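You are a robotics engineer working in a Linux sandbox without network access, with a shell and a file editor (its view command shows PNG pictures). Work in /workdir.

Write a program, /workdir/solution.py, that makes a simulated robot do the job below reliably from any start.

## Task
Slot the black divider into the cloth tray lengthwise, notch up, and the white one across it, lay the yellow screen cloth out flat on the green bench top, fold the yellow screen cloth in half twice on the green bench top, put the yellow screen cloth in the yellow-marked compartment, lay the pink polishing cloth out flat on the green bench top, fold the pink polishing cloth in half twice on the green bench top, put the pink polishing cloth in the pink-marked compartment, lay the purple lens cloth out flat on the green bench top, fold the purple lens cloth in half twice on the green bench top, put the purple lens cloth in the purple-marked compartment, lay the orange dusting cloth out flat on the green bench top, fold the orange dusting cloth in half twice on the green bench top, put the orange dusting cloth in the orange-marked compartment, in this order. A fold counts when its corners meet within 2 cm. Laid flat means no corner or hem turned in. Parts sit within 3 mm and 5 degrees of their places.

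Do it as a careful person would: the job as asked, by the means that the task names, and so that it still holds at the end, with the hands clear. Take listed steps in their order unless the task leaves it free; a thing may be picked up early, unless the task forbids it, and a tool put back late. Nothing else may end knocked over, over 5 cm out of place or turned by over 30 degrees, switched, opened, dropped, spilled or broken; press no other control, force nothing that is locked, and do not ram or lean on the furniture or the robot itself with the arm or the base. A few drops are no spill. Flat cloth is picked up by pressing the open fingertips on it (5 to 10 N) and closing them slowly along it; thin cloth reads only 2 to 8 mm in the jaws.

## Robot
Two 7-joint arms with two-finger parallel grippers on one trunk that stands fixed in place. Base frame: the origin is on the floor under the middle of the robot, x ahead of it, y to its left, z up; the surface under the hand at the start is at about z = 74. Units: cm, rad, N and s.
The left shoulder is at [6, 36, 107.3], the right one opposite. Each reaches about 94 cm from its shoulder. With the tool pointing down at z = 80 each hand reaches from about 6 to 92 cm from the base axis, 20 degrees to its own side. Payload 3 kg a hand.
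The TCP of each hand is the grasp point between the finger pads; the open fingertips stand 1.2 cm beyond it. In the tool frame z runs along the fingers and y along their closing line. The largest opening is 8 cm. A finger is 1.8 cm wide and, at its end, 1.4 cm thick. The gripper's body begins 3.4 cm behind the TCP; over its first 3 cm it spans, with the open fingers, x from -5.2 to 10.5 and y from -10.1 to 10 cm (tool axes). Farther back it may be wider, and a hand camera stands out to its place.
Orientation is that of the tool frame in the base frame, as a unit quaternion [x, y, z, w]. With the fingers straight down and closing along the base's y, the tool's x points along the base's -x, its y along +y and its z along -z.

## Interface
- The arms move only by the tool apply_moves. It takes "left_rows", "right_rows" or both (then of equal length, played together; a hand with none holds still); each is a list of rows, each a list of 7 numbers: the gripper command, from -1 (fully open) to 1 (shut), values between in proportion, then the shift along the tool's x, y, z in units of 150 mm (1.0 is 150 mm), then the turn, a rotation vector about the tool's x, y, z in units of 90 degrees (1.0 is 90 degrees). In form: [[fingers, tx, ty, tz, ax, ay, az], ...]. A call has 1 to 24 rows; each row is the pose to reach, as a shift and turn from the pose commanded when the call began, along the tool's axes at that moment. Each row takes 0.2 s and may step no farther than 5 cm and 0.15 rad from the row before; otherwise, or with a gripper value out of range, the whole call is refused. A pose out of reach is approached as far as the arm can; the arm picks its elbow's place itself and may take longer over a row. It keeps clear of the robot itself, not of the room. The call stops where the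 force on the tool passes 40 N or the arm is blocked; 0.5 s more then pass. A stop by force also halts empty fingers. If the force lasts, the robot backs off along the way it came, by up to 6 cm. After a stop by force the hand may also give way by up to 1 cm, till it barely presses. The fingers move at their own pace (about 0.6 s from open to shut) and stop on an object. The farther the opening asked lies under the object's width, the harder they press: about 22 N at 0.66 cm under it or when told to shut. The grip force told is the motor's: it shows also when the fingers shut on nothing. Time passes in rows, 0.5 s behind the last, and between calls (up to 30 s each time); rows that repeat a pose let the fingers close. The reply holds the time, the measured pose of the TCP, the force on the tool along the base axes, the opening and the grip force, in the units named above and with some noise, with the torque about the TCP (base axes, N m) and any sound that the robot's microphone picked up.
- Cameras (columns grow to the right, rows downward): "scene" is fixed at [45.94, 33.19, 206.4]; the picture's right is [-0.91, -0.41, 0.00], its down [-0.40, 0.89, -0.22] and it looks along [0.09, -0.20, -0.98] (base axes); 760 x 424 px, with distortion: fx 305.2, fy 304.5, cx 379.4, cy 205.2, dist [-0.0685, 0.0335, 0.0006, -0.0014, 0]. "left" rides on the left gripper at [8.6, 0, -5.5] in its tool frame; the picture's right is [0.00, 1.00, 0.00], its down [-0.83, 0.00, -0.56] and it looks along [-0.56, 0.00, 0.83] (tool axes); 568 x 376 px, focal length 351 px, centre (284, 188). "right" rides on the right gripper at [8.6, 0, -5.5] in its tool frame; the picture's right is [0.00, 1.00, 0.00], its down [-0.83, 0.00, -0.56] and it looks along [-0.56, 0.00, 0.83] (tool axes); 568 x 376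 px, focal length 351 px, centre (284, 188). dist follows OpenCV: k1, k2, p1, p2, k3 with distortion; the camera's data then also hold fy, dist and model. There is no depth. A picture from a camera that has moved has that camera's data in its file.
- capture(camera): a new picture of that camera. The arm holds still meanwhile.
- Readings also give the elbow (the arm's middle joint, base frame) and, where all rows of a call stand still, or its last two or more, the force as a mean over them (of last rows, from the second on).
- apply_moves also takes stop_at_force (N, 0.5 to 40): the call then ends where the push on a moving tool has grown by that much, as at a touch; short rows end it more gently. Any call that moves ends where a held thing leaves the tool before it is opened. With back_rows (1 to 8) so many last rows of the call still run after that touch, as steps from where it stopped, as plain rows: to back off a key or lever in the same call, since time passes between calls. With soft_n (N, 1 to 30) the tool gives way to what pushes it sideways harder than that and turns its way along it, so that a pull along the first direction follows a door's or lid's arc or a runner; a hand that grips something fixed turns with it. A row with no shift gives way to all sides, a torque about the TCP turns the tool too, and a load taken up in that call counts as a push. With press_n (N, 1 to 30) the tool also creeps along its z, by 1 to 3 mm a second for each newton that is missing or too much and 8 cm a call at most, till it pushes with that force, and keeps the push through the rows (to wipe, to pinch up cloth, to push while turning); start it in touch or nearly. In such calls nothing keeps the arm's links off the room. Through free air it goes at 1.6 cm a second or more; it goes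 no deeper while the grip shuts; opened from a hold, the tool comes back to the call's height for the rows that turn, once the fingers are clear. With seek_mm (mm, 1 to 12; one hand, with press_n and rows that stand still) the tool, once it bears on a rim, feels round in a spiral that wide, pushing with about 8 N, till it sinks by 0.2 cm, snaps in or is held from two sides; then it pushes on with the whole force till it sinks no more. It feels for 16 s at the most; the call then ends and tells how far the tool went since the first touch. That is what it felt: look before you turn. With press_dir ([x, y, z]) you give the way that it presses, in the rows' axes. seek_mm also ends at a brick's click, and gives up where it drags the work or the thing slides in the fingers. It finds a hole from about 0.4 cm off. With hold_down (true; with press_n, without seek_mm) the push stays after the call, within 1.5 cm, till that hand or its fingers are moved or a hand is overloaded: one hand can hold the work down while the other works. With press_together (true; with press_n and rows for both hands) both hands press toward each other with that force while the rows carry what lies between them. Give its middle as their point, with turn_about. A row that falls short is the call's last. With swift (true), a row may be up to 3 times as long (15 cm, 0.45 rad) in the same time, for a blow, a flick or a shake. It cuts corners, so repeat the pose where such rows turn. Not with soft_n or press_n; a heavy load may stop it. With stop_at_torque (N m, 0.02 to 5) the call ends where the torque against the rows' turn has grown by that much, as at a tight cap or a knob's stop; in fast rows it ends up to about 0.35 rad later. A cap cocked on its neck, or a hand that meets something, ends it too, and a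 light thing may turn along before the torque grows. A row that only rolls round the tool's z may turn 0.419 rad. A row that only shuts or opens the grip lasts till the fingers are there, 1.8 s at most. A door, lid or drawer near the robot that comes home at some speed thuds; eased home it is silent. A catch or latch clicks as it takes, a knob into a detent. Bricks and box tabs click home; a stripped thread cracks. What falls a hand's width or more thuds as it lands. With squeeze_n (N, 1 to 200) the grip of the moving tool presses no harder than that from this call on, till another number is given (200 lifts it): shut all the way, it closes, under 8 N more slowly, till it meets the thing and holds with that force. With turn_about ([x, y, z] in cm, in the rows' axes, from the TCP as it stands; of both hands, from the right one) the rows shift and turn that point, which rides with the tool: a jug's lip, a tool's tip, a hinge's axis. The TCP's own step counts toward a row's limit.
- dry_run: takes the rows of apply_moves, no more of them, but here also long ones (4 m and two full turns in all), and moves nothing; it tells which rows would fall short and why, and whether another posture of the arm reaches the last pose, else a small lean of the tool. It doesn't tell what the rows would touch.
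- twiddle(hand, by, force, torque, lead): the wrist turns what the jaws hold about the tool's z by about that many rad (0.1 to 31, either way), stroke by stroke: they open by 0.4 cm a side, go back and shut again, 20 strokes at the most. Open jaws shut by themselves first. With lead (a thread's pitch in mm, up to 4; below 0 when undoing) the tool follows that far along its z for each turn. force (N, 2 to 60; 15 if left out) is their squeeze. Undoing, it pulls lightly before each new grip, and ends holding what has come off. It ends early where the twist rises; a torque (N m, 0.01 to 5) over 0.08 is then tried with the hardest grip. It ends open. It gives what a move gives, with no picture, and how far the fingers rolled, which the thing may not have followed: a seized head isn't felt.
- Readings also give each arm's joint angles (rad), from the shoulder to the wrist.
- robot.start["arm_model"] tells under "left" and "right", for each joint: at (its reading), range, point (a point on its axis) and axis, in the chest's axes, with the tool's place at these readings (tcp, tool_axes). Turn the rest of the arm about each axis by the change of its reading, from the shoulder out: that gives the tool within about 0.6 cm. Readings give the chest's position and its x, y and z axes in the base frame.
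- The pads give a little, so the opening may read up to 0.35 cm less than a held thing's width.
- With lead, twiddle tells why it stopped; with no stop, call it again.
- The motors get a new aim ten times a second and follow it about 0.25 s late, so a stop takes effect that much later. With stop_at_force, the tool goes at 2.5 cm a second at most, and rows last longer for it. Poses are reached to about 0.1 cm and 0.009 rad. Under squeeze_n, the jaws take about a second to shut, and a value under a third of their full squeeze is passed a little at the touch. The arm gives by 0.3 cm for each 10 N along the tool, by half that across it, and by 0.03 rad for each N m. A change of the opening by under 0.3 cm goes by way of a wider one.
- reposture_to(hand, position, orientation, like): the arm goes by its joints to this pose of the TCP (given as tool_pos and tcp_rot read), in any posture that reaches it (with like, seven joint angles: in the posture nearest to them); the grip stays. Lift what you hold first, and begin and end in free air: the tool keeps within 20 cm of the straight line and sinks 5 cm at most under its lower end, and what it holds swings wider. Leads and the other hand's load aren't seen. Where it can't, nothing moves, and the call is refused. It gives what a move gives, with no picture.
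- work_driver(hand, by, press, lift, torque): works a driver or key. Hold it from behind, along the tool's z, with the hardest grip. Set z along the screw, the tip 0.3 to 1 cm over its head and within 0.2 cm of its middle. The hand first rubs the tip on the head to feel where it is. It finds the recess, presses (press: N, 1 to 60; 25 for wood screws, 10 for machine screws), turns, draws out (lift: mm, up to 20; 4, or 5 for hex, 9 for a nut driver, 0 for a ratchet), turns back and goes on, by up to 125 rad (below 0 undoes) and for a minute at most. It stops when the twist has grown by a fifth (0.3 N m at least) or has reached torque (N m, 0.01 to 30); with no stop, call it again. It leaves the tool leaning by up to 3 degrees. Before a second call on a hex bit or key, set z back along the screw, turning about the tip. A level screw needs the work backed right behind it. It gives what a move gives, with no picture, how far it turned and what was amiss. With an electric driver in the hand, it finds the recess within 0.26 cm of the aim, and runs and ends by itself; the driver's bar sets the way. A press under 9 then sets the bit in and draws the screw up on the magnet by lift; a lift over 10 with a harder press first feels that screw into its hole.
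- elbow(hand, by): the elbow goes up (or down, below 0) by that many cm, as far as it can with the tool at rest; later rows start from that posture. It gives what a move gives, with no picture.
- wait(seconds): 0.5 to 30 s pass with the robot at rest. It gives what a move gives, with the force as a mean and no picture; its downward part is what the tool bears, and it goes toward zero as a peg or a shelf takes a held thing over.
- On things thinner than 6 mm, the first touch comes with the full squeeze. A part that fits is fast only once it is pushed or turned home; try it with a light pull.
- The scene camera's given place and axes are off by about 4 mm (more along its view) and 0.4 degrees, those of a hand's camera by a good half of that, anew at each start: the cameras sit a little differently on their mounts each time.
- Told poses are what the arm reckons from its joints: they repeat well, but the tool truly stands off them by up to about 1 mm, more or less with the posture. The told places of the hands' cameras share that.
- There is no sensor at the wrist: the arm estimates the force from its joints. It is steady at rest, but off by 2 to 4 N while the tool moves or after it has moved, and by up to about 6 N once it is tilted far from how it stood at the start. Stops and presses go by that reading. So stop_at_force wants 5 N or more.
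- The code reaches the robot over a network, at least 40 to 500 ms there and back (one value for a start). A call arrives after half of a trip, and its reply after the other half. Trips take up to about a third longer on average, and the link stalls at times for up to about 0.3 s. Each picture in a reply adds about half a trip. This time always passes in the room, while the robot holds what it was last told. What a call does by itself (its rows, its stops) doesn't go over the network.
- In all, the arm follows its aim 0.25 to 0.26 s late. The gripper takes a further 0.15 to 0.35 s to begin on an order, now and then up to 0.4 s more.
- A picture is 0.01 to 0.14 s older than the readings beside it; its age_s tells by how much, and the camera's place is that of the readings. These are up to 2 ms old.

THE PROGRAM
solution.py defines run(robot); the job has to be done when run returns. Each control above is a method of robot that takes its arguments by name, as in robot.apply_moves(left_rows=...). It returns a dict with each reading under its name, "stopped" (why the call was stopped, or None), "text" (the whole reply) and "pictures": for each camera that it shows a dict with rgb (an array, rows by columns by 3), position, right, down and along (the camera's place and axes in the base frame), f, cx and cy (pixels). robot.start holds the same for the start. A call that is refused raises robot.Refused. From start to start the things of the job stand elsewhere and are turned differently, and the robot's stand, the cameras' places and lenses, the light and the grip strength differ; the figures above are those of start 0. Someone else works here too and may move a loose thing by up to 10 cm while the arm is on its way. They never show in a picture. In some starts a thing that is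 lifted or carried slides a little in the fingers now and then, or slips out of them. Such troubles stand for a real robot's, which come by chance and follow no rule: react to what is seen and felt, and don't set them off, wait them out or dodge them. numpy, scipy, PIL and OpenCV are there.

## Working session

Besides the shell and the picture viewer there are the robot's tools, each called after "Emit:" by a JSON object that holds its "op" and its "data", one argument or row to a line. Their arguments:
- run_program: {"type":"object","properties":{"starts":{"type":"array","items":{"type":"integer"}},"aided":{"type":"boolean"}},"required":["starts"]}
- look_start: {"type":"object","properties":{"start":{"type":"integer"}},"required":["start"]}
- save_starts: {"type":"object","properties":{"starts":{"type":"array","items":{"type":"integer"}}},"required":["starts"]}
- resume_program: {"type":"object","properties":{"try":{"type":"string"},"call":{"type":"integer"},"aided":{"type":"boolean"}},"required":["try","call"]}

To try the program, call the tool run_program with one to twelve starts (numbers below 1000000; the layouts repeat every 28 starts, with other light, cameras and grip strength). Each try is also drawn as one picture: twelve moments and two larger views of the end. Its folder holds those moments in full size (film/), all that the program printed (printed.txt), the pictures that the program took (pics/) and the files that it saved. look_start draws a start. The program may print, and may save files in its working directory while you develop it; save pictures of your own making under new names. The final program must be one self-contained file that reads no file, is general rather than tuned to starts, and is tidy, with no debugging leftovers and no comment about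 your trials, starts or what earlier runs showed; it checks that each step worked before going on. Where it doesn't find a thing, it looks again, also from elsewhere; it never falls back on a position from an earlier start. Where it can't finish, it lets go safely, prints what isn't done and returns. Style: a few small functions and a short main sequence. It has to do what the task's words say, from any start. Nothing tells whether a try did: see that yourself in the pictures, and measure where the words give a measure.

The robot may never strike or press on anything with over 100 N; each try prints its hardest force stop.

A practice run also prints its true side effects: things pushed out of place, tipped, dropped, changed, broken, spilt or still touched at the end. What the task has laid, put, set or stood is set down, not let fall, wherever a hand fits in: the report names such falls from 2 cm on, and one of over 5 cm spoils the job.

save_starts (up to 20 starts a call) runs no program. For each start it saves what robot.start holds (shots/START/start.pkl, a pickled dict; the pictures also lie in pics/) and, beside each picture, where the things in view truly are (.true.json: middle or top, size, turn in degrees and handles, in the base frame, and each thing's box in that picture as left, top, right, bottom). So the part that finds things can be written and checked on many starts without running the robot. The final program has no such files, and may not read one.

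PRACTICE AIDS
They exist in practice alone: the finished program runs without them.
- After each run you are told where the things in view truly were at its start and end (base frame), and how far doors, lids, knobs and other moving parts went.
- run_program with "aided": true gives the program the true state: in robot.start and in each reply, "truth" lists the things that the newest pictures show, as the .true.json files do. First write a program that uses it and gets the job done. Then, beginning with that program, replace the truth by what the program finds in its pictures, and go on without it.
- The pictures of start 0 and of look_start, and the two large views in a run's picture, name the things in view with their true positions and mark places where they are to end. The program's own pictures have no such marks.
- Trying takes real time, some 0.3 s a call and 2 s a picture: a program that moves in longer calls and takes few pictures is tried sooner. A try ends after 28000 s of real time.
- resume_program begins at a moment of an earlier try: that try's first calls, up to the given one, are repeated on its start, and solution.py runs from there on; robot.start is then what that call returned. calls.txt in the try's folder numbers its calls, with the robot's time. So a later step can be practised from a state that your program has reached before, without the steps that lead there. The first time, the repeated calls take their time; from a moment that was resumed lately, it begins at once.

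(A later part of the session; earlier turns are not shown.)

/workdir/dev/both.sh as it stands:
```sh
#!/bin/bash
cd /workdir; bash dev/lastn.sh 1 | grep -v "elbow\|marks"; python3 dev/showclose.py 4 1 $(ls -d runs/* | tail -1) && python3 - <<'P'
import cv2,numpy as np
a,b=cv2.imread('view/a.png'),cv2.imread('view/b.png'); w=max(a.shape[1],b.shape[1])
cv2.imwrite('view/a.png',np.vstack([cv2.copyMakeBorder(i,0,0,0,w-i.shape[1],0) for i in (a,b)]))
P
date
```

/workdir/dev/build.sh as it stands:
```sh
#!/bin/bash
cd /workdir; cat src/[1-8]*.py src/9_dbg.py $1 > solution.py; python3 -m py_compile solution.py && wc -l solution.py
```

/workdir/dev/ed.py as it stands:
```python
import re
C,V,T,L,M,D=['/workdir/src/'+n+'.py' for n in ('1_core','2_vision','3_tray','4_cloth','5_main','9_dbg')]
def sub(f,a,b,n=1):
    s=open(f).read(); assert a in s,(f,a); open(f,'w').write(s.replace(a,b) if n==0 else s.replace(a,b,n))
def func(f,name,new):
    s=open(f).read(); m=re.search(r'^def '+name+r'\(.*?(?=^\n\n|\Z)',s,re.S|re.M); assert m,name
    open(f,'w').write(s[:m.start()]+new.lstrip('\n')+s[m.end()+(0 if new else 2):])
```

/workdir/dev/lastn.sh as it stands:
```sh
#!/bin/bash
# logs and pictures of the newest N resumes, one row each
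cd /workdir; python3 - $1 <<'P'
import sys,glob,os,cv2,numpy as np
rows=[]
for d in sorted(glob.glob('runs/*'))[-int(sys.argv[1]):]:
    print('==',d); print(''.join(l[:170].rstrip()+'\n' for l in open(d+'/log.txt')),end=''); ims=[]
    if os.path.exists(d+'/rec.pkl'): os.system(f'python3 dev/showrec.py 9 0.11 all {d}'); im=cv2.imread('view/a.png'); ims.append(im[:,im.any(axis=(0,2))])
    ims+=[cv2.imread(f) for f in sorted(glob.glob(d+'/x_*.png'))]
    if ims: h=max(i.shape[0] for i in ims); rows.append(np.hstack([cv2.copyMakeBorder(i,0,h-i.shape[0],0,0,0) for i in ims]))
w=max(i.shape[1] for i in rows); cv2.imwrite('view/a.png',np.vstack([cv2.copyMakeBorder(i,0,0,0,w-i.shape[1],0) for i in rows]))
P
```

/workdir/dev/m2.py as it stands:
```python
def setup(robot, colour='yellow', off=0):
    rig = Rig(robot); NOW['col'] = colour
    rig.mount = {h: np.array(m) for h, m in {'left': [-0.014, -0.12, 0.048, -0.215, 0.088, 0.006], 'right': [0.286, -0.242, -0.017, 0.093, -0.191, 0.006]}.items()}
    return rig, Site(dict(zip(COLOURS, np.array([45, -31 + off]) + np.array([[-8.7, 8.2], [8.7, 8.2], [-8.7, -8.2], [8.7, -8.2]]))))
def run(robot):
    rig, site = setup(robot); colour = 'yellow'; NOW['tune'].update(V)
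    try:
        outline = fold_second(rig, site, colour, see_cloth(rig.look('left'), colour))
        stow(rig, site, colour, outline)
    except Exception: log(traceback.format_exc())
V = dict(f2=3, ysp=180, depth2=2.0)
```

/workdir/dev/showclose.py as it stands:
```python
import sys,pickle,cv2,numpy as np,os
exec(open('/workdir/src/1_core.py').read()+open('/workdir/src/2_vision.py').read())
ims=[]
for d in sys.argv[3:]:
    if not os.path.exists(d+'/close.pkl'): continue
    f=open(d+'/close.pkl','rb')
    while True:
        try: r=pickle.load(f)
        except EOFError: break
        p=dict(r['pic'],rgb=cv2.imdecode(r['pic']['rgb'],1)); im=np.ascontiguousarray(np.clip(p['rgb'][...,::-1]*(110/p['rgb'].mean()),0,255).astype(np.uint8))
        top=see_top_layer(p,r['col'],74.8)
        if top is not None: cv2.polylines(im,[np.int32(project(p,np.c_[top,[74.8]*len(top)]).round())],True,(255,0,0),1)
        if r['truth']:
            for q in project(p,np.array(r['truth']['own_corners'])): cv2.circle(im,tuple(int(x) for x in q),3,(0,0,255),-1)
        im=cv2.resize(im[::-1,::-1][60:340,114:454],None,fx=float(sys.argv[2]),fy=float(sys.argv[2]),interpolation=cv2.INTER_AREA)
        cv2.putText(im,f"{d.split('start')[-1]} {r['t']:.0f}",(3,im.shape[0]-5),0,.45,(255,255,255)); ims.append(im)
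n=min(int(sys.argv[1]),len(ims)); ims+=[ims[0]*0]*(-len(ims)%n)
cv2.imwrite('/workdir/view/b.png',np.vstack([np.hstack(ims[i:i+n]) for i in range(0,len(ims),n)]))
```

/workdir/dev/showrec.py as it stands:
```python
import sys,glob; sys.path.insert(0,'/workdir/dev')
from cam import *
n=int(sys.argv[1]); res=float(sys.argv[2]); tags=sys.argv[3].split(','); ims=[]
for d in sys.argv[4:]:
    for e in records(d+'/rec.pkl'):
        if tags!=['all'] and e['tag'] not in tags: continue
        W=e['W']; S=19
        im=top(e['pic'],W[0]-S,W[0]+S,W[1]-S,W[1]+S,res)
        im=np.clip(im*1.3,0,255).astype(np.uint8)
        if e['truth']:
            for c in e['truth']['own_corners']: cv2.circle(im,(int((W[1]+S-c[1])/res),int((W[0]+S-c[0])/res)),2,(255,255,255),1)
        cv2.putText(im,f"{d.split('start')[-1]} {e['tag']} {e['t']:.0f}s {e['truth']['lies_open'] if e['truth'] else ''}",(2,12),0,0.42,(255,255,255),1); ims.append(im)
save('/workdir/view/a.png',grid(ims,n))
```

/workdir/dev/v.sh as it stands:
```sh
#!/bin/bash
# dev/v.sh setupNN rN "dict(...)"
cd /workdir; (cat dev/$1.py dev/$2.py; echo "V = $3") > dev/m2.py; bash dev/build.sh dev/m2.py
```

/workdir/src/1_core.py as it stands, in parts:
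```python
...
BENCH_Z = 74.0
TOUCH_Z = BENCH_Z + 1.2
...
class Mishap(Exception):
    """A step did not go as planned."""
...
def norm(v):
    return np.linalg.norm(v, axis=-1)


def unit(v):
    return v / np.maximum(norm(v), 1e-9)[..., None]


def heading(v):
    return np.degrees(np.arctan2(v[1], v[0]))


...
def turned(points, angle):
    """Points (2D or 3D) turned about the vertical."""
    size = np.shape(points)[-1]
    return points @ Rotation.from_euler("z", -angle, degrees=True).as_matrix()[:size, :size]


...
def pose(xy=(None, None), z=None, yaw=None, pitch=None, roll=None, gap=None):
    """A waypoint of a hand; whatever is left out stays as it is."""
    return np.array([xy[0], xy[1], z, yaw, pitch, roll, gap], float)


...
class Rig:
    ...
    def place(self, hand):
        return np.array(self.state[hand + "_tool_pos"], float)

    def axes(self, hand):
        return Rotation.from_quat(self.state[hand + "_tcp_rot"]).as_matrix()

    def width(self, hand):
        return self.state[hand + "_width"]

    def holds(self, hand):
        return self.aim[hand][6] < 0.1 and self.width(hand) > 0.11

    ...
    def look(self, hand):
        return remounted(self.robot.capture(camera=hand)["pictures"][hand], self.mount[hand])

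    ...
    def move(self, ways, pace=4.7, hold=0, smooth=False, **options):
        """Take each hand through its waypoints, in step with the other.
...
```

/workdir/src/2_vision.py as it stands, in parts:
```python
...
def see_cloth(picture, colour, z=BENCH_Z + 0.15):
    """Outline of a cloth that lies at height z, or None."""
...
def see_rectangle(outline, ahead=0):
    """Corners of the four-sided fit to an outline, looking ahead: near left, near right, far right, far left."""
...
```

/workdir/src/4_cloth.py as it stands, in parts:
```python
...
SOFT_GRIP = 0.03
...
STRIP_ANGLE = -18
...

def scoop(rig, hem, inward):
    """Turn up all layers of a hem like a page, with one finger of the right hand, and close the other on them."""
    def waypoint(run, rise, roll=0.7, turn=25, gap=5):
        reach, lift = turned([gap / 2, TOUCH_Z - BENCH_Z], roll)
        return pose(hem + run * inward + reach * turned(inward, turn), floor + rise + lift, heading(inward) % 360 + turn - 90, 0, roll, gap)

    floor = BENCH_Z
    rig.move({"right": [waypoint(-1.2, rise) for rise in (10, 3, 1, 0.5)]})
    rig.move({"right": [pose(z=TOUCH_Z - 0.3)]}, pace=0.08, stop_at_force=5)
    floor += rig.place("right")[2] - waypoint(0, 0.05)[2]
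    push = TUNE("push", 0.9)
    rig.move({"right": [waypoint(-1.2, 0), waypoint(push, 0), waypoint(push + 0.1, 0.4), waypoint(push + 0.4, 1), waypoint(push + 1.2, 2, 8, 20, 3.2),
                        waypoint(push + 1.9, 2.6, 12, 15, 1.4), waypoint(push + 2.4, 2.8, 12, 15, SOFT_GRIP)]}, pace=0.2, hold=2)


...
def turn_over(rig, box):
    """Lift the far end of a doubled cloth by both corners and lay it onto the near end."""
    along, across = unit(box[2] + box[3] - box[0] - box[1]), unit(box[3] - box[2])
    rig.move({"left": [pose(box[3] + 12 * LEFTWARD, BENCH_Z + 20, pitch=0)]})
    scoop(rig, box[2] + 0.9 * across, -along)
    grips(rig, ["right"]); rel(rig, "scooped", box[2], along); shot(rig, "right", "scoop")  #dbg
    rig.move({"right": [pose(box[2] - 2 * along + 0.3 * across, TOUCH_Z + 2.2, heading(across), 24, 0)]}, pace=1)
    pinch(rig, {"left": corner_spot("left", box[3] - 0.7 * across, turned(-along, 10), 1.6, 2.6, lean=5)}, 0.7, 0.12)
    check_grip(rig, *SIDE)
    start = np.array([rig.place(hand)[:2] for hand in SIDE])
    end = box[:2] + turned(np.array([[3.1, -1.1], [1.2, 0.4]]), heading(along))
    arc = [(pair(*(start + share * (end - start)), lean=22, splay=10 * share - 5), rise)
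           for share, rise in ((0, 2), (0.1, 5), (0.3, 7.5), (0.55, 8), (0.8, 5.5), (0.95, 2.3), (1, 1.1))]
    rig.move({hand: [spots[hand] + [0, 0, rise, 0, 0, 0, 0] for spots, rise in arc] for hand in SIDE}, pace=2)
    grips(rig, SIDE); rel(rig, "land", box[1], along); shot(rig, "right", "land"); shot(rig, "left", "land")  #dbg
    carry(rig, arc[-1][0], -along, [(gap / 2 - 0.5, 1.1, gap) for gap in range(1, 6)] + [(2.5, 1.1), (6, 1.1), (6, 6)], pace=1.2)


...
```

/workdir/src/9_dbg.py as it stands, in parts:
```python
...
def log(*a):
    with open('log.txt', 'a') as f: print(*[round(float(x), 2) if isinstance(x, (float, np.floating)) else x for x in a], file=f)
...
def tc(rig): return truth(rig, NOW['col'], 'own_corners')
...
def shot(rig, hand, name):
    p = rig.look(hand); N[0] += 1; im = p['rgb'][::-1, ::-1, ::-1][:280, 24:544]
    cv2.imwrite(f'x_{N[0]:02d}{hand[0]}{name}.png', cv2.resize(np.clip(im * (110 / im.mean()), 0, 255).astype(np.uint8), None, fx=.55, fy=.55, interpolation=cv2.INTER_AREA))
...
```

View /workdir/view/a.png

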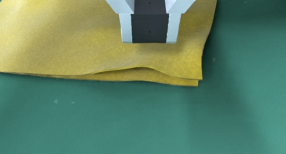

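```bash
cd /workdir; ls -t dev/r*.py | head -4; cat $(ls -t dev/r*.py | head -3); for r in 059 060 061 062; do echo == $r; cut -c1-170 runs/${r}_start32/log.txt | head -40; done
```

```text
dev/r9.py
dev/r8.py
dev/r7.py
dev/r6.py
def run(robot):
    rig, site = setup(robot); colour = 'yellow'
    try:
        for ang, inset, gap, path in V:
            box = see_rectangle(see_cloth(rig.look('left'), colour), STRIP_ANGLE)
            d, across = unit(box[1] - box[2]), unit(box[3] - box[2]); tip = box[2] + inset * across
            def show(tag):
                c = np.array(tc(rig)['own_corners']); c = c[norm(c[:, :2] - tip) < 12]
                log('   ', tag, turned(c - [*tip, 74], -heading(d)).round(1).tolist(), rig.width('right'), rig.state['right_force'][2])
            def at(s, h, roll=.7, turn=ang, g=gap):
                r = np.radians(roll)
                return pose(tip + s * d + (g / 2 * np.cos(r) - 1.2 * np.sin(r)) * turned(d, turn), floor + h + g / 2 * np.sin(r) + 1.2 * np.cos(r), heading(d) + turn - 90, 0, roll, g)
            floor = BENCH_Z
            rig.move({'right': [at(-1.2, 8), at(-1.2, 1.5), at(-1.2, .5)]}); rig.move({'right': [pose(z=TOUCH_Z - .3)]}, pace=.08, stop_at_force=5)
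            floor += rig.place('right')[2] - .05 - at(0, 0)[2]; log(ang, inset, floor); show('down')
            rig.move({'right': [at(-1.2, 0)]})
            for k, step in enumerate(path):
                rig.move({'right': [at(*p) for p in step]}, pace=.3); show(step[-1])
                if k: shot(rig, 'right', 'p')
            last = path[-1][-1]
            rig.move({'right': [at(*last, g) for g in np.linspace(gap, .03, 8)]}, hold=2); show('shut'); grips(rig, ['right'])
            rig.move({'right': [at(-1, .6, 10, 0, .03), at(-1, .6, 10, 0, 3), at(-3, .6, 10, 0, 6), pose(), pose(), pose(z=TOUCH_Z + 8)]}, pace=1.5); show('free')
            rig.move({'right': [pose(site.work - [5, 24], BENCH_Z + 16)]})
    except Exception: log(traceback.format_exc())
def run(robot):
    rig, site = setup(robot); colour = 'yellow'; NOW['tune'].update(V)
    try:
        outline = fold_second(rig, site, colour, see_cloth(rig.look('left'), colour))
        stow(rig, site, colour, outline)
    except Exception: log(traceback.format_exc())
def close_up(rig, hand, xy, yaw, name, dist=20, pitch=15):
    rig.move({hand: [view_pose(np.append(xy, BENCH_Z + .5), dist, yaw, pitch) + [0, 0, 1, 0, 0, 0, 0], pose(gap=8)]}, hold=1)
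    p = rig.look(hand); N[0] += 1; im = p['rgb'][::-1, ::-1, ::-1][50:350, 84:484]
    cv2.imwrite(f'x_{N[0]:02d}{hand[0]}{name}.png', np.clip(im * (110 / im.mean()), 0, 255).astype(np.uint8))
def run(robot):
    rig, site = setup(robot); colour = 'yellow'
    try:
        box = see_rectangle(see_cloth(rig.look('left'), colour), STRIP_ANGLE)
        rig.move({"left": [pose(box[3] + 12 * LEFTWARD, BENCH_Z + 20, pitch=0)]})
        pinch(rig, {"right": corner_spot('right', box[2], turned(corner_of(box, 2)[1], V['ra']), 1.2, V['bite'])}, press=.12); grips(rig, ['right'])
        rig.move({"right": [pose(z=TOUCH_Z + 1.2), pose(yaw=heading(box[3] - box[2]), pitch=24, roll=0)]})
        pinch(rig, {"left": corner_spot('left', box[3] + .4 * unit(box[2] - box[3]), turned(corner_of(box, 3)[1], -35), 1.6, 2.6) + [0, 0, .1, 0, 8, 0, 0]}, press=.12); grips(rig, ['left'])
        ahead = heading(box[0] - box[1]) - 90
        inward = -towards(ahead); span = norm(rig.place('left')[:2] - rig.place('right')[:2])
        a = (rig.place('left')[:2] + rig.place('right')[:2]) / 2; b = a + (((box[0] + box[1]) / 2 - a) @ inward - V['short']) * inward + V['side'] * turned(inward, 90)
        ways = {h: [] for h in SIDE}
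        for s, z, sp in ((0, 1.5, -15), (.1, 4, -10), (.3, 6.5, 0), (.55, 7, V['splay'] / 2), (.8, 5, V['splay']), (1, V['h'], V['splay'])):
            for h, p in abreast(a + s * (b - a), span, ahead, lean=22, splay=sp).items(): ways[h].append(p + [0, 0, z, 0, 0, 0, 0])
        rig.move(ways, pace=2); corners(rig, 'land')
        spots = abreast(b, span, ahead, lean=22, splay=V['splay']); h = V['h']
        out = [(0.5, h, 1), (1, h, 2), (1.5, h, 3), (2, h, 4), (2.5, h, 5)]
        carry(rig, {'left': spots['left']}, turned(inward, -25), out + [(9, .9), (9, 6)], pace=1.2)
        rig.move({"left": [pose(box[0] + 14 * LEFTWARD + [4, 0], BENCH_Z + 20, pitch=0)]})
        d = turned(inward, V['dir'])
        carry(rig, {'right': spots['right']}, turned(inward, 25), out + [(3, h, 6)], pace=1.2, hold=1); corners(rig, 'open')
        rig.move({'right': [pose(pitch=0)]})
        rig.move({'right': [pose(z=TOUCH_Z - .3)]}, pace=.08, stop_at_force=5); shot(rig, 'right', 'pin'); log(rig.place('right'))
        spot = {'right': rig.aim['right'].copy()}
        for run_ in V['runs']:
            carry(rig, spot, d, [(run_, -.1)], pace=.5); corners(rig, f'drag {run_} {rig.state["right_force"][2]}')
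        rig.move({'right': [pose(z=BENCH_Z + 8)]}, pace=2)
        NOW['tag'] = 'f2'; misshape(survey(rig, site, colour, b), 12.8, 12.8)
        close_up(rig, 'right', box[1] + 3 * towards(ahead + 45), ahead + 70, 'end')
    except Exception: log(traceback.format_exc())
== 059
   pinch 352.3 0 [75.33] [(2.0, 0.29)]
   pinch 362.4 0 [75.5] [(4.0, 0.23)]
   grips 0.23 [-8.1 -1.9  1.4] 0.29 [ 0.1 -0.1  0.5]
   grips 0.23 [-6.7  3.   4.1] 0.29 [ 0.2 -0.1  0.4]
   rel land [[4.2, 3.1, 2.0], [4.2, 3.2, 1.3], [0.6, 0.1, 0.1], [1.5, -0.5, 0.6]] 5.0
   rel top [2.69 1.52] [[-0.2, -0.3, 0.5], [1.6, 2.6, 1.7], [1.1, -0.8, 0.1], [2.0, -1.2, 0.4]] 4.0
   rel top [-0.43 -0.35] [[-0.1, -0.0, 0.3], [0.7, 1.7, 1.5], [2.2, 0.3, 0.1], [2.7, -0.3, 0.1]] 3.2
   elbow 388.9 2.5 left [-0.038, -0.213, 0.808] [0.583, -0.148, 0.229] 0.02 None
 survey yellow f2 t 391.4 area 165 (0.28, 76.1) [0.9 2.3 2.3 2.5 2.9 3.2]
  shape [12.46 13.5  12.76 12.82] blunt 0.52 ragged 0.37
   marks {'yellow': array([ 36.24, -22.75]), 'pink': array([ 53.66, -22.75]), 'purple': array([ 36.24, -39.16]), 'orange': array([ 53.66, -39.17])}
   pinch 407.1 0 [75.17] [(0.2, 0.26)]
   grips 0.26 [-1.1 -0.3  1. ]
   grips 0.26 [ 1.6  0.1 -0.4]
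   corners up [[37.1, 7.2, 96.6], [41.8, 8.4, 98.6], [41.0, 4.2, 74.3], [38.8, 2.9, 76.3]]
   grips 0.26 [ 1.6  0.  -0.5]
   corners in [[30.4, -28.7, 76.9], [37.8, -21.6, 76.9], [43.8, -6.3, 74.1], [45.2, -15.1, 78.5]]
 survey yellow in t 422.6 area 249 (0.34, 80.3) [ 9.9  9.9 10.9 17.1 20.7 26.2]
   corners stowed [[29.7, -28.4, 75.2], [37.1, -21.9, 75.9], [43.8, -6.3, 74.1], [45.2, -15.1, 78.5]]
Traceback (most recent call last):
  File "solution.py", line 1163, in run
    stow(rig, site, colour, outline)
    ~~~~^^^^^^^^^^^^^^^^^^^^^^^^^^^^
  File "solution.py", line 1029, in stow
    raise Mishap("the cloth does not lie folded in its compartment")
<run_path>.Mishap: the cloth does not lie folded in its compartment

== 060
0 0.9 0.8 1.7 75.25
    down [[0.0, 0.8, 0.3], [0.6, 0.8, 0.1]] 8.01 1.3
    h1 [[1.9, 2.0, 0.4], [0.8, 0.8, 1.0]] 8.01 -2.1
    h3.6 [[1.9, 2.0, 0.4], [0.6, 0.8, 0.4]] 8.01 0.0
    dip [[1.9, 2.0, 0.4], [0.6, 0.8, 0.4]] 8.01 1.3
    shut [[1.9, 2.0, 0.4], [0.6, 0.8, 0.4]] 0.0 0.6
45 0 0.8 1.7 75.2
    down [[0.4, 1.0, 0.5], [0.5, -0.8, 0.4]] 6.99 1.0
    h1 [[1.4, 0.4, 0.6], [1.4, -0.9, 1.4]] 6.99 -0.9
    h3.6 [[1.3, 0.5, 0.4], [0.8, -0.7, 0.8]] 6.99 0.8
    dip [[1.3, 0.5, 0.4], [0.8, -0.7, 0.8]] 6.99 2.8
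    shut [[1.3, 0.5, 0.4], [0.8, -0.7, 0.8]] 0.0 -0.3
25 1.2 1.0 1.0 75.24
    down [[0.5, 1.8, 0.4], [-0.4, 0.9, 0.8]] 6.99 2.2
    h1 [[1.8, 2.4, 0.5], [1.9, 0.9, 2.1]] 6.99 -1.3
    h3.6 [[1.8, 2.6, 0.5], [0.0, 0.8, 1.0]] 6.99 0.2
    dip [[1.8, 2.6, 0.5], [0.0, 0.8, 1.0]] 6.99 2.7
    shut [[1.8, 2.6, 0.5], [0.0, 0.8, 1.0]] 0.0 -0.4
== 061
2 0 0.9 1.0 1.2 2.0 75.26
    down [[0.1, 0.9, 0.4], [0.6, 0.8, 0.1]] 8.01 2.3
    h1 [[1.5, 0.8, 1.1], [1.4, 0.7, 0.9]] 5.88 -1.2
    more [[2.9, 0.7, 1.7], [2.7, 0.6, 0.9]] 4.58 -0.7
    off [[0.6, 0.8, 0.3], [1.3, 0.8, 0.1]] 7.98 -0.5
   pinch 359.5 0 [75.37] [(5.8, 0.18)]
    shut [[2.0, 0.5, 1.0], [1.0, 0.8, 0.1]] 0.18 5.8
   grips 0.18 [ 0.5 -0.   0.5]
    up [[2.4, 0.6, 3.4], [1.0, 1.0, 0.1]] 0.18 -0.4
    free [[5.0, 0.6, 9.7], [0.7, 0.9, 0.1]] 5.98 -0.8
   !! 365.8 {'right': 16.844837889525326} 
1 0 0.9 1.0 0 2.0 75.47
    down [[0.9, -0.6, 1.8], [-0.1, -0.2, 0.0], [0.0, -0.5, 0.1]] 7.98 2.1
    h1 [[1.5, -0.6, 4.1], [1.8, -0.4, 1.1], [1.6, -0.5, 1.0]] 5.82 -0.1
    more [[1.5, -0.6, 4.1], [1.8, -0.4, 1.1], [1.6, -0.5, 1.0]] 5.82 0.3
    off [[0.2, -0.4, 2.6], [0.6, 0.0, 0.7], [-0.7, -0.2, 0.1]] 8.01 -0.7
   pinch 422.8 0 [75.54] [(4.8, 0.18)]
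    shut [[2.0, -0.4, 2.9], [0.7, -0.1, 0.0], [-0.1, -0.3, 0.1]] 0.18 4.8
   grips 0.18 [ 0.3 -0.  -1.3]
    up [[2.1, -0.4, 5.4], [0.5, -0.0, 0.4], [-0.4, -0.1, 0.1]] 0.18 -0.7
    free [[0.2, -0.3, 1.9], [0.5, -0.0, 0.1], [-0.6, -0.1, 0.1]] 5.98 -0.5
== 062
25 0.9 73.92
    down [[0.1, 0.9, 0.4], [0.6, 0.8, 0.1]] 4.97 1.2
    (1, 1) [[1.3, 0.8, 1.3], [1.2, 0.8, 0.8]] 4.97 -1.5
    (1.8, 2, 8, 20) [[2.2, 0.5, 2.8], [2.0, 0.6, 2.4]] 4.97 -0.3
    (3, 2.8, 15, 10) [[3.7, 0.0, 3.5], [3.5, 0.2, 3.2]] 4.97 0.8
    (4, 1.3, 20, 5) [[5.1, 0.1, 1.6], [4.7, 0.2, 1.4]] 4.97 1.8
    shut [[4.8, 0.1, 1.5], [4.3, 0.1, 1.4]] 0.0 -0.5
   grips 0.0 [0.1 0.4 1.2]
    free [[1.6, 1.2, 0.9], [1.6, 1.2, 0.8]] 6.03 0.2
25 0.9 73.92
    down [[0.4, 1.2, 0.9], [0.4, 1.2, 0.8]] 5.04 0.8
    (1, 1) [[1.8, 1.0, 1.8], [1.8, 1.0, 1.6]] 5.04 -0.9
    (1.6, 1.4, 24, 15) [[2.4, 0.6, 2.5], [2.3, 0.6, 2.3]] 5.04 0.3
    (2.6, 1.2, 24, 10) [[3.6, 0.4, 1.9], [3.4, 0.6, 1.8]] 5.04 -0.6
    (3.2, 0.7, 24, 5) [[4.4, 0.3, 1.4], [4.2, 0.4, 1.3]] 5.04 1.3
    shut [[3.2, -0.2, 1.1], [3.0, 0.1, 1.3]] 0.21 4.9
   grips 0.21 [ 0.3 -0.   0.5]
    free [[-1.0, 1.1, 1.1], [-1.2, 0.8, 1.3]] 6.01 -1.7
```

```bash
cd /workdir && cat > dev/r10.py <<'P'
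def run(robot):
    rig, site = setup(robot); colour = 'yellow'
    try:
        for name, inset, pace, path in V:
            box = see_rectangle(see_cloth(rig.look('left'), colour), STRIP_ANGLE)
            d, across = unit(box[1] - box[2]), unit(box[3] - box[2]); tip = box[2] + inset * across
            def show(tag):
                c = np.array(tc(rig)['own_corners']); c = c[norm(c[:, :2] - tip) < 12]
                log('   ', tag, turned(c - [*tip, 74], -heading(d)).round(1).tolist(), rig.width('right'), ((c - rig.place('right')) @ rig.axes('right')).round(1).tolist() if rig.width('right') < 1 else '')
            def at(s, h, roll=.7, turn=path[0][0][3], g=path[0][0][4]):
                r = np.radians(roll)
                return pose(tip + s * d + (g / 2 * np.cos(r) - 1.2 * np.sin(r)) * turned(d, turn), floor + h + g / 2 * np.sin(r) + 1.2 * np.cos(r), heading(d) % 360 + turn - 90, 0, roll, g)
            floor = BENCH_Z
            rig.move({'right': [at(-1.2, 8), at(-1.2, 1.5), at(-1.2, .5)]}); rig.move({'right': [pose(z=TOUCH_Z - .3)]}, pace=.08, stop_at_force=5)
            floor += rig.place('right')[2] - .05 - at(0, 0)[2]; show(name)
            for k, step in enumerate(path):
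                rig.move({'right': [at(*p) for p in step]}, pace=pace, hold=2 * (k == len(path) - 1)); show(step[-1][:2])
                if k < len(path) - 1: shot(rig, 'right', 'p')
            rig.move({'right': [at(.3, 1.2, 10, 10, .03), at(-.7, 1, 10, 10, 2), at(-3, 1.2, 10, 10, 6), pose(), pose(z=TOUCH_Z + 8), pose(site.work - [5, 24], BENCH_Z + 16)]}, pace=2)
    except Exception: log(traceback.format_exc())
A = [(-1.2, 0, .7, 25, 5), (.9, 0), (1, .4), (1.3, 1), (2.1, 2, 8, 20, 3.2), (2.8, 2.6, 12, 15, 1.4), (3.3, 2.8, 12, 15, .03)]
B = [(-1.2, 0, .7, 25, 5), (.9, 0), (1.1, .4), (1.5, 1), (2.2, 1.8, 20, 20), (4.6, 3.2, 25, 15, .03)]
C = [(-1.2, 0, .7, 25, 6.5), (.6, 0), (.9, .4), (1.4, 1, 10), (2.2, 1.5, 24, 15, 4.5), (4.4, 2.6, 30, 10, .03)]
P
bash dev/v.sh setup32 r10 "[('A',.9,.2,[A[:5],A[5:]]),('B',.9,.3,[B[:5],B[5:]]),('C',1.5,.3,[C[:5],C[5:]]),('A',.9,.2,[A]),('B',.9,.3,[B]),('C',1.5,.3,[C]),('B',.9,.6,[B]),('C',1.5,.6,[C])]"
```

```text
1198 solution.py
```

Emit:
{"op": "resume_program", "data": {
  "try": "046_start32",
  "call": 134,
  "aided": true
}}

```text
start 32: the program ran to its end; ended at 472 s after 49 calls; force stops 0; side effects: none; picture: runs/065_start32/film.png
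truly, at the start (base frame, cm): black divider middle [68.6, 5.7, 76.5], turned -80.0 degrees; white divider middle [73.8, 6.6, 76.5], turned -80.0 degrees; yellow screen cloth middle [35.2, 27.4, 75.7], its own corners [[38.9, 26.5, 74.1], [34.3, 35.1, 74.1], [31.3, 21.8, 74.6], [36.6, 16.1, 74.2]], 22% lying open; green bench top top [63.0, 2.5, 74.0], turned 90.0 degrees; yellow-marked compartment top [36.3, -22.8, 74.4], turned -90.0 degrees; pink polishing cloth middle [37.8, 51.6, 75.8], its own corners [[39.9, 44.9, 74.1], [32.3, 53.0, 74.1], [33.4, 63.5, 74.1], [42.4, 48.2, 74.2]], 38% lying open; pink-marked compartment top [53.7, -22.8, 74.4], turned -90.0 degrees; purple lens cloth middle [59.2, 52.7, 75.5], its own corners [[61.9, 57.5, 74.1], [56.0, 63.1, 74.1], [49.4, 58.6, 75.8], [58.7, 49.1, 74.1]], 38% lying open; purple-marked compartment top [36.3, -39.2, 74.4], turned -90.0 degrees; orange dusting cloth middle [64.5, 19.1, 77.4], its own corners [[62.5, 12.9, 74.9], [57.1, 19.4, 74.1], [61.9, 18.4, 78.7], [74.6, 16.9, 77.0]], 23% lying open; orange-marked compartment top [53.7, -39.2, 74.4], turned -90.0 degrees; divider stand middle [71.2, 6.1, 75.0], turned -80.0 degrees; cloth tray middle [45.0, -31.0, 76.0], turned -90.0 degrees
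truly, at the end (base frame, cm): black divider middle [71.5, 4.8, 76.5], turned -70.0 degrees; white divider middle [76.2, 6.8, 76.5], turned -70.0 degrees; yellow screen cloth middle [53.2, 3.9, 74.5], its own corners [[63.9, -0.9, 74.8], [63.6, -2.9, 74.5], [38.7, 0.4, 74.1], [44.8, -4.0, 74.1]], 49% lying open; green bench top top [63.0, 2.5, 74.0], turned 90.0 degrees; yellow-marked compartment top [36.3, -22.8, 74.4], turned -90.0 degrees; pink polishing cloth middle [37.8, 51.6, 75.8], its own corners [[39.9, 44.9, 74.1], [32.3, 53.0, 74.1], [33.4, 63.5, 74.1], [42.4, 48.2, 74.2]], 38% lying open; purple lens cloth middle [59.2, 52.7, 75.5], its own corners [[61.9, 57.5, 74.1], [56.0, 63.1, 74.1], [49.4, 58.6, 75.8], [58.7, 49.1, 74.1]], 38% lying open; orange dusting cloth middle [84.3, 33.4, 76.1], its own corners [[79.6, 31.6, 74.1], [77.7, 32.6, 74.1], [78.4, 37.2, 74.2], [85.6, 31.7, 74.1]], 25% lying open; orange-marked compartment top [53.7, -39.2, 74.4], turned -90.0 degrees; cloth tray middle [45.0, -31.0, 76.0], turned -90.0 degrees; divider stand middle [73.8, 5.9, 75.0], turned -70.0 degrees
```

```bash
cd /workdir && bash dev/lastn.sh 1
```

```text
== runs/065_start32
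    A [[0.1, 0.9, 0.4], [0.6, 0.8, 0.1]] 4.97
    (2.1, 2) [[2.6, 0.5, 2.8], [2.3, 0.6, 2.4]] 3.17
    (3.3, 2.8) [[0.4, 0.9, 0.4], [0.6, 1.0, 0.1]] 0.0 [[1.6, -3.0, 2.9], [1.7, -2.8, 3.2]]
    B [[0.0, 0.9, 0.4], [0.2, 1.1, 0.1]] 4.99
    (2.2, 1.8) [[2.7, 0.5, 2.8], [2.2, 0.5, 2.5]] 4.99
    (4.6, 3.2) [[4.3, -0.1, 3.7], [4.3, 0.1, 3.6]] 0.31 [[0.1, -0.0, 0.6], [0.3, -0.1, 0.7]]
    C [[0.3, 1.2, 0.3], [0.4, 1.9, 0.1]] 6.47
    (2.2, 1.5) [[3.0, 0.8, 2.6], [2.2, 1.5, 2.1]] 4.47
    (4.4, 2.6) [[4.1, 0.3, 3.0], [4.0, 1.2, 2.8]] 0.31 [[0.4, -0.0, 0.7], [1.3, -0.1, 0.9]]
    A [[0.1, 0.3, 0.4], [0.0, 1.3, 0.1]] 4.94
    (3.3, 2.8) [[3.2, -0.4, 3.4], [0.6, 1.5, 0.1]] 0.26 [[-0.4, -0.1, 0.5], [2.2, -2.7, 3.3]]
    B [[-0.4, -0.3, 0.1], [1.2, 1.4, 0.1]] 4.99
    (4.6, 3.2) [[1.0, 0.1, 0.3], [1.1, 1.4, 0.1]] 0.0 [[0.9, -4.3, 2.4], [2.2, -4.0, 2.7]]
    C [[0.4, 0.9, 0.4], [0.4, 2.0, 0.1]] 6.53
    (4.4, 2.6) [[4.3, -0.5, 2.9], [4.1, 0.9, 2.8]] 0.39 [[-0.3, 0.1, 0.7], [1.1, -0.0, 0.8]]
    B [[1.0, -0.0, 1.0], [0.9, 1.6, 0.6]] 4.99
    (4.6, 3.2) [[0.6, 0.2, 0.2], [1.7, 2.0, 0.1]] 0.0 [[1.2, -4.8, 2.3], [2.7, -3.4, 3.0]]
    C [[0.8, 0.8, 0.2], [1.8, 2.5, 0.1]] 6.5
    (4.4, 2.6) [[4.3, -0.5, 3.0], [4.1, 1.5, 2.5]] 0.29 [[-0.4, 0.0, 0.7], [1.6, -0.0, 1.2]]
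```

View /workdir/view/a.png

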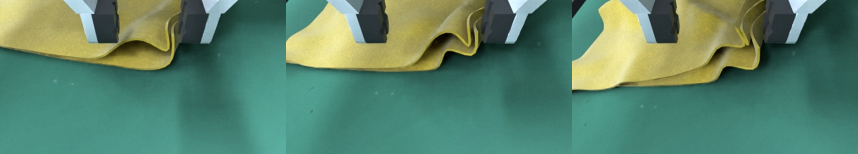

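```bash
cd /workdir && python3 - <<'P'
exec(open('dev/ed.py').read())
func(L,'scoop','''def scoop(rig, hem, inward):
    """Turn up all layers of a hem like a page, with one finger of the right hand, and close the other on them."""
    def waypoint(run, rise, roll=0.7, turn=25, gap=6.5):
        offset, lift = turned([gap / 2, TOUCH_Z - BENCH_Z], roll)
        return pose(hem + run * inward + offset * turned(inward, turn), floor + rise + lift, heading(inward) % 360 + turn - 90, 0, roll, gap)

    floor = BENCH_Z
    rig.move({"right": [waypoint(-1.2, rise) for rise in (8, 3, 1, 0.5)]})
    rig.move({"right": [pose(z=TOUCH_Z - 0.3)]}, pace=0.08, stop_at_force=5)
    floor += rig.place("right")[2] - waypoint(0, 0.05)[2]
    rig.move({"right": [waypoint(-1.2, 0), waypoint(0.6, 0), waypoint(0.9, 0.4), waypoint(1.4, 1, 10),
                        waypoint(2.2, 1.5, 24, 15, 4.5), waypoint(4.4, 2.6, 26, 10, SOFT_GRIP)]}, pace=0.35, hold=2)
    return rig.holds("right")
''')
sub(L,'''    scoop(rig, box[2] + 0.9 * across, -along)
''','''    if not any(scoop(rig, box[2] + 1.5 * across - deeper * along, -along) for deeper in (0, 0.4, 0.8)):
        raise Mishap("the hem would not come up")
''')
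P
bash dev/v.sh setup32 r8 "dict(f2=3, ysp=180, depth2=2.0)"
```

```text
1182 solution.py
```

Emit:
{"op": "resume_program", "data": {
  "try": "046_start32",
  "call": 134,
  "aided": true
}}

```text
start 32: the program ran to its end; ended at 420 s after 36 calls; force stops 0; side effects: none; picture: runs/066_start32/film.png
truly, at the start (base frame, cm): black divider middle [68.6, 5.7, 76.5], turned -80.0 degrees; white divider middle [73.8, 6.6, 76.5], turned -80.0 degrees; yellow screen cloth middle [35.2, 27.4, 75.7], its own corners [[38.9, 26.5, 74.1], [34.3, 35.1, 74.1], [31.3, 21.8, 74.6], [36.6, 16.1, 74.2]], 22% lying open; green bench top top [63.0, 2.5, 74.0], turned 90.0 degrees; yellow-marked compartment top [36.3, -22.8, 74.4], turned -90.0 degrees; pink polishing cloth middle [37.8, 51.6, 75.8], its own corners [[39.9, 44.9, 74.1], [32.3, 53.0, 74.1], [33.4, 63.5, 74.1], [42.4, 48.2, 74.2]], 38% lying open; pink-marked compartment top [53.7, -22.8, 74.4], turned -90.0 degrees; purple lens cloth middle [59.2, 52.7, 75.5], its own corners [[61.9, 57.5, 74.1], [56.0, 63.1, 74.1], [49.4, 58.6, 75.8], [58.7, 49.1, 74.1]], 38% lying open; purple-marked compartment top [36.3, -39.2, 74.4], turned -90.0 degrees; orange dusting cloth middle [64.5, 19.1, 77.4], its own corners [[62.5, 12.9, 74.9], [57.1, 19.4, 74.1], [61.9, 18.4, 78.7], [74.6, 16.9, 77.0]], 23% lying open; orange-marked compartment top [53.7, -39.2, 74.4], turned -90.0 degrees; divider stand middle [71.2, 6.1, 75.0], turned -80.0 degrees; cloth tray middle [45.0, -31.0, 76.0], turned -90.0 degrees
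truly, at the end (base frame, cm): black divider middle [68.6, 5.8, 76.5], turned -80.0 degrees; white divider middle [73.7, 6.6, 76.5], turned -80.0 degrees; yellow screen cloth middle [32.1, -27.8, 76.0], its own corners [[34.9, -24.1, 74.5], [34.5, -24.0, 74.5], [40.1, -23.6, 75.1], [36.3, -22.4, 76.2]], 21% lying open; green bench top top [63.0, 2.5, 74.0], turned 90.0 degrees; yellow-marked compartment top [36.3, -22.8, 74.4], turned -90.0 degrees; pink polishing cloth middle [37.8, 51.6, 75.8], its own corners [[39.9, 44.9, 74.1], [32.3, 53.0, 74.1], [33.4, 63.5, 74.1], [42.4, 48.2, 74.2]], 38% lying open; pink-marked compartment top [53.7, -22.8, 74.4], turned -90.0 degrees; purple lens cloth middle [59.2, 52.7, 75.5], its own corners [[61.9, 57.5, 74.1], [56.0, 63.1, 74.1], [49.4, 58.6, 75.8], [58.7, 49.1, 74.1]], 38% lying open; purple-marked compartment top [36.3, -39.2, 74.4], turned -90.0 degrees; orange dusting cloth middle [84.3, 33.4, 76.1], its own corners [[79.6, 31.6, 74.1], [77.7, 32.6, 74.1], [78.4, 37.2, 74.2], [85.6, 31.7, 74.1]], 25% lying open; orange-marked compartment top [53.7, -39.2, 74.4], turned -90.0 degrees; cloth tray middle [45.0, -31.0, 76.0], turned -90.0 degrees
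```

```bash
cd /workdir && bash dev/both.sh
```

```text
== runs/066_start32
   grips 0.18 [ 0.3 -0.   0.8]
   rel scooped [[-4.3, 1.4, 2.7], [-4.2, 1.3, 2.9], [-25.8, 0.8, 0.1], [-25.2, 0.3, 0.9]] 21.8
   pinch 362.9 0 [75.47] [(5.1, 0.26)]
   grips 0.26 [-10.8  -1.5   0.4] 0.18 [ 0.3 -0.1  0.7]
   grips 0.26 [-9.6  1.3  5.3] 0.18 [ 0.2 -0.   0.8]
   rel land [[1.4, 0.7, 1.3], [1.3, 0.5, 1.6], [0.7, 0.2, 0.0], [1.0, -0.1, 0.1]] 1.7
   rel top [-0.48 -0.23] [[-0.6, 0.2, 0.5], [-0.5, -0.1, 0.7], [0.1, -0.0, 0.1], [0.4, -0.3, 0.2]] 1.2
 survey yellow f2 t 382.2 area 160 (0.27, 75.7) [0.4 0.5 0.9 0.9 1.1 1.2]
  shape [12.52 12.5  13.   12.66] blunt 0.39 ragged 0.28
   pinch 404.4 0 [75.14] [(1.1, 0.47)]
   grips 0.47 [15.2 -0.6  1. ]
   grips 0.44 [ 5.9  0.4 11.9]
   corners up [[38.3, 6.8, 83.5], [38.1, 7.0, 84.2], [43.4, 5.1, 81.7], [39.7, 7.6, 82.8]]
   grips 0.44 [ 3.3  0.3 12.3]
   corners in [[34.9, -24.1, 74.5], [34.5, -24.0, 74.5], [40.0, -23.1, 75.1], [36.2, -22.3, 76.1]]
 survey yellow in t 420.1 area 202 (0.21, 80.5) [0.4 2.8 2.9 4.1 5.3 5.6]
   corners stowed [[34.9, -24.1, 74.5], [34.5, -24.0, 74.5], [40.1, -23.6, 75.1], [36.3, -22.4, 76.2]]
  shape [14.43 12.91 17.15 15.11] blunt 3.41 ragged 2.90
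Traceback (most recent call last):
  File "solution.py", line 1180, in run
    stow(rig, site, colour, outline)
    ~~~~^^^^^^^^^^^^^^^^^^^^^^^^^^^^
  File "solution.py", line 1046, in stow
    raise Mishap("the cloth does not lie folded in its compartment")
<run_path>.Mishap: the cloth does not lie folded in its compartment

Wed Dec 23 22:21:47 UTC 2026
```

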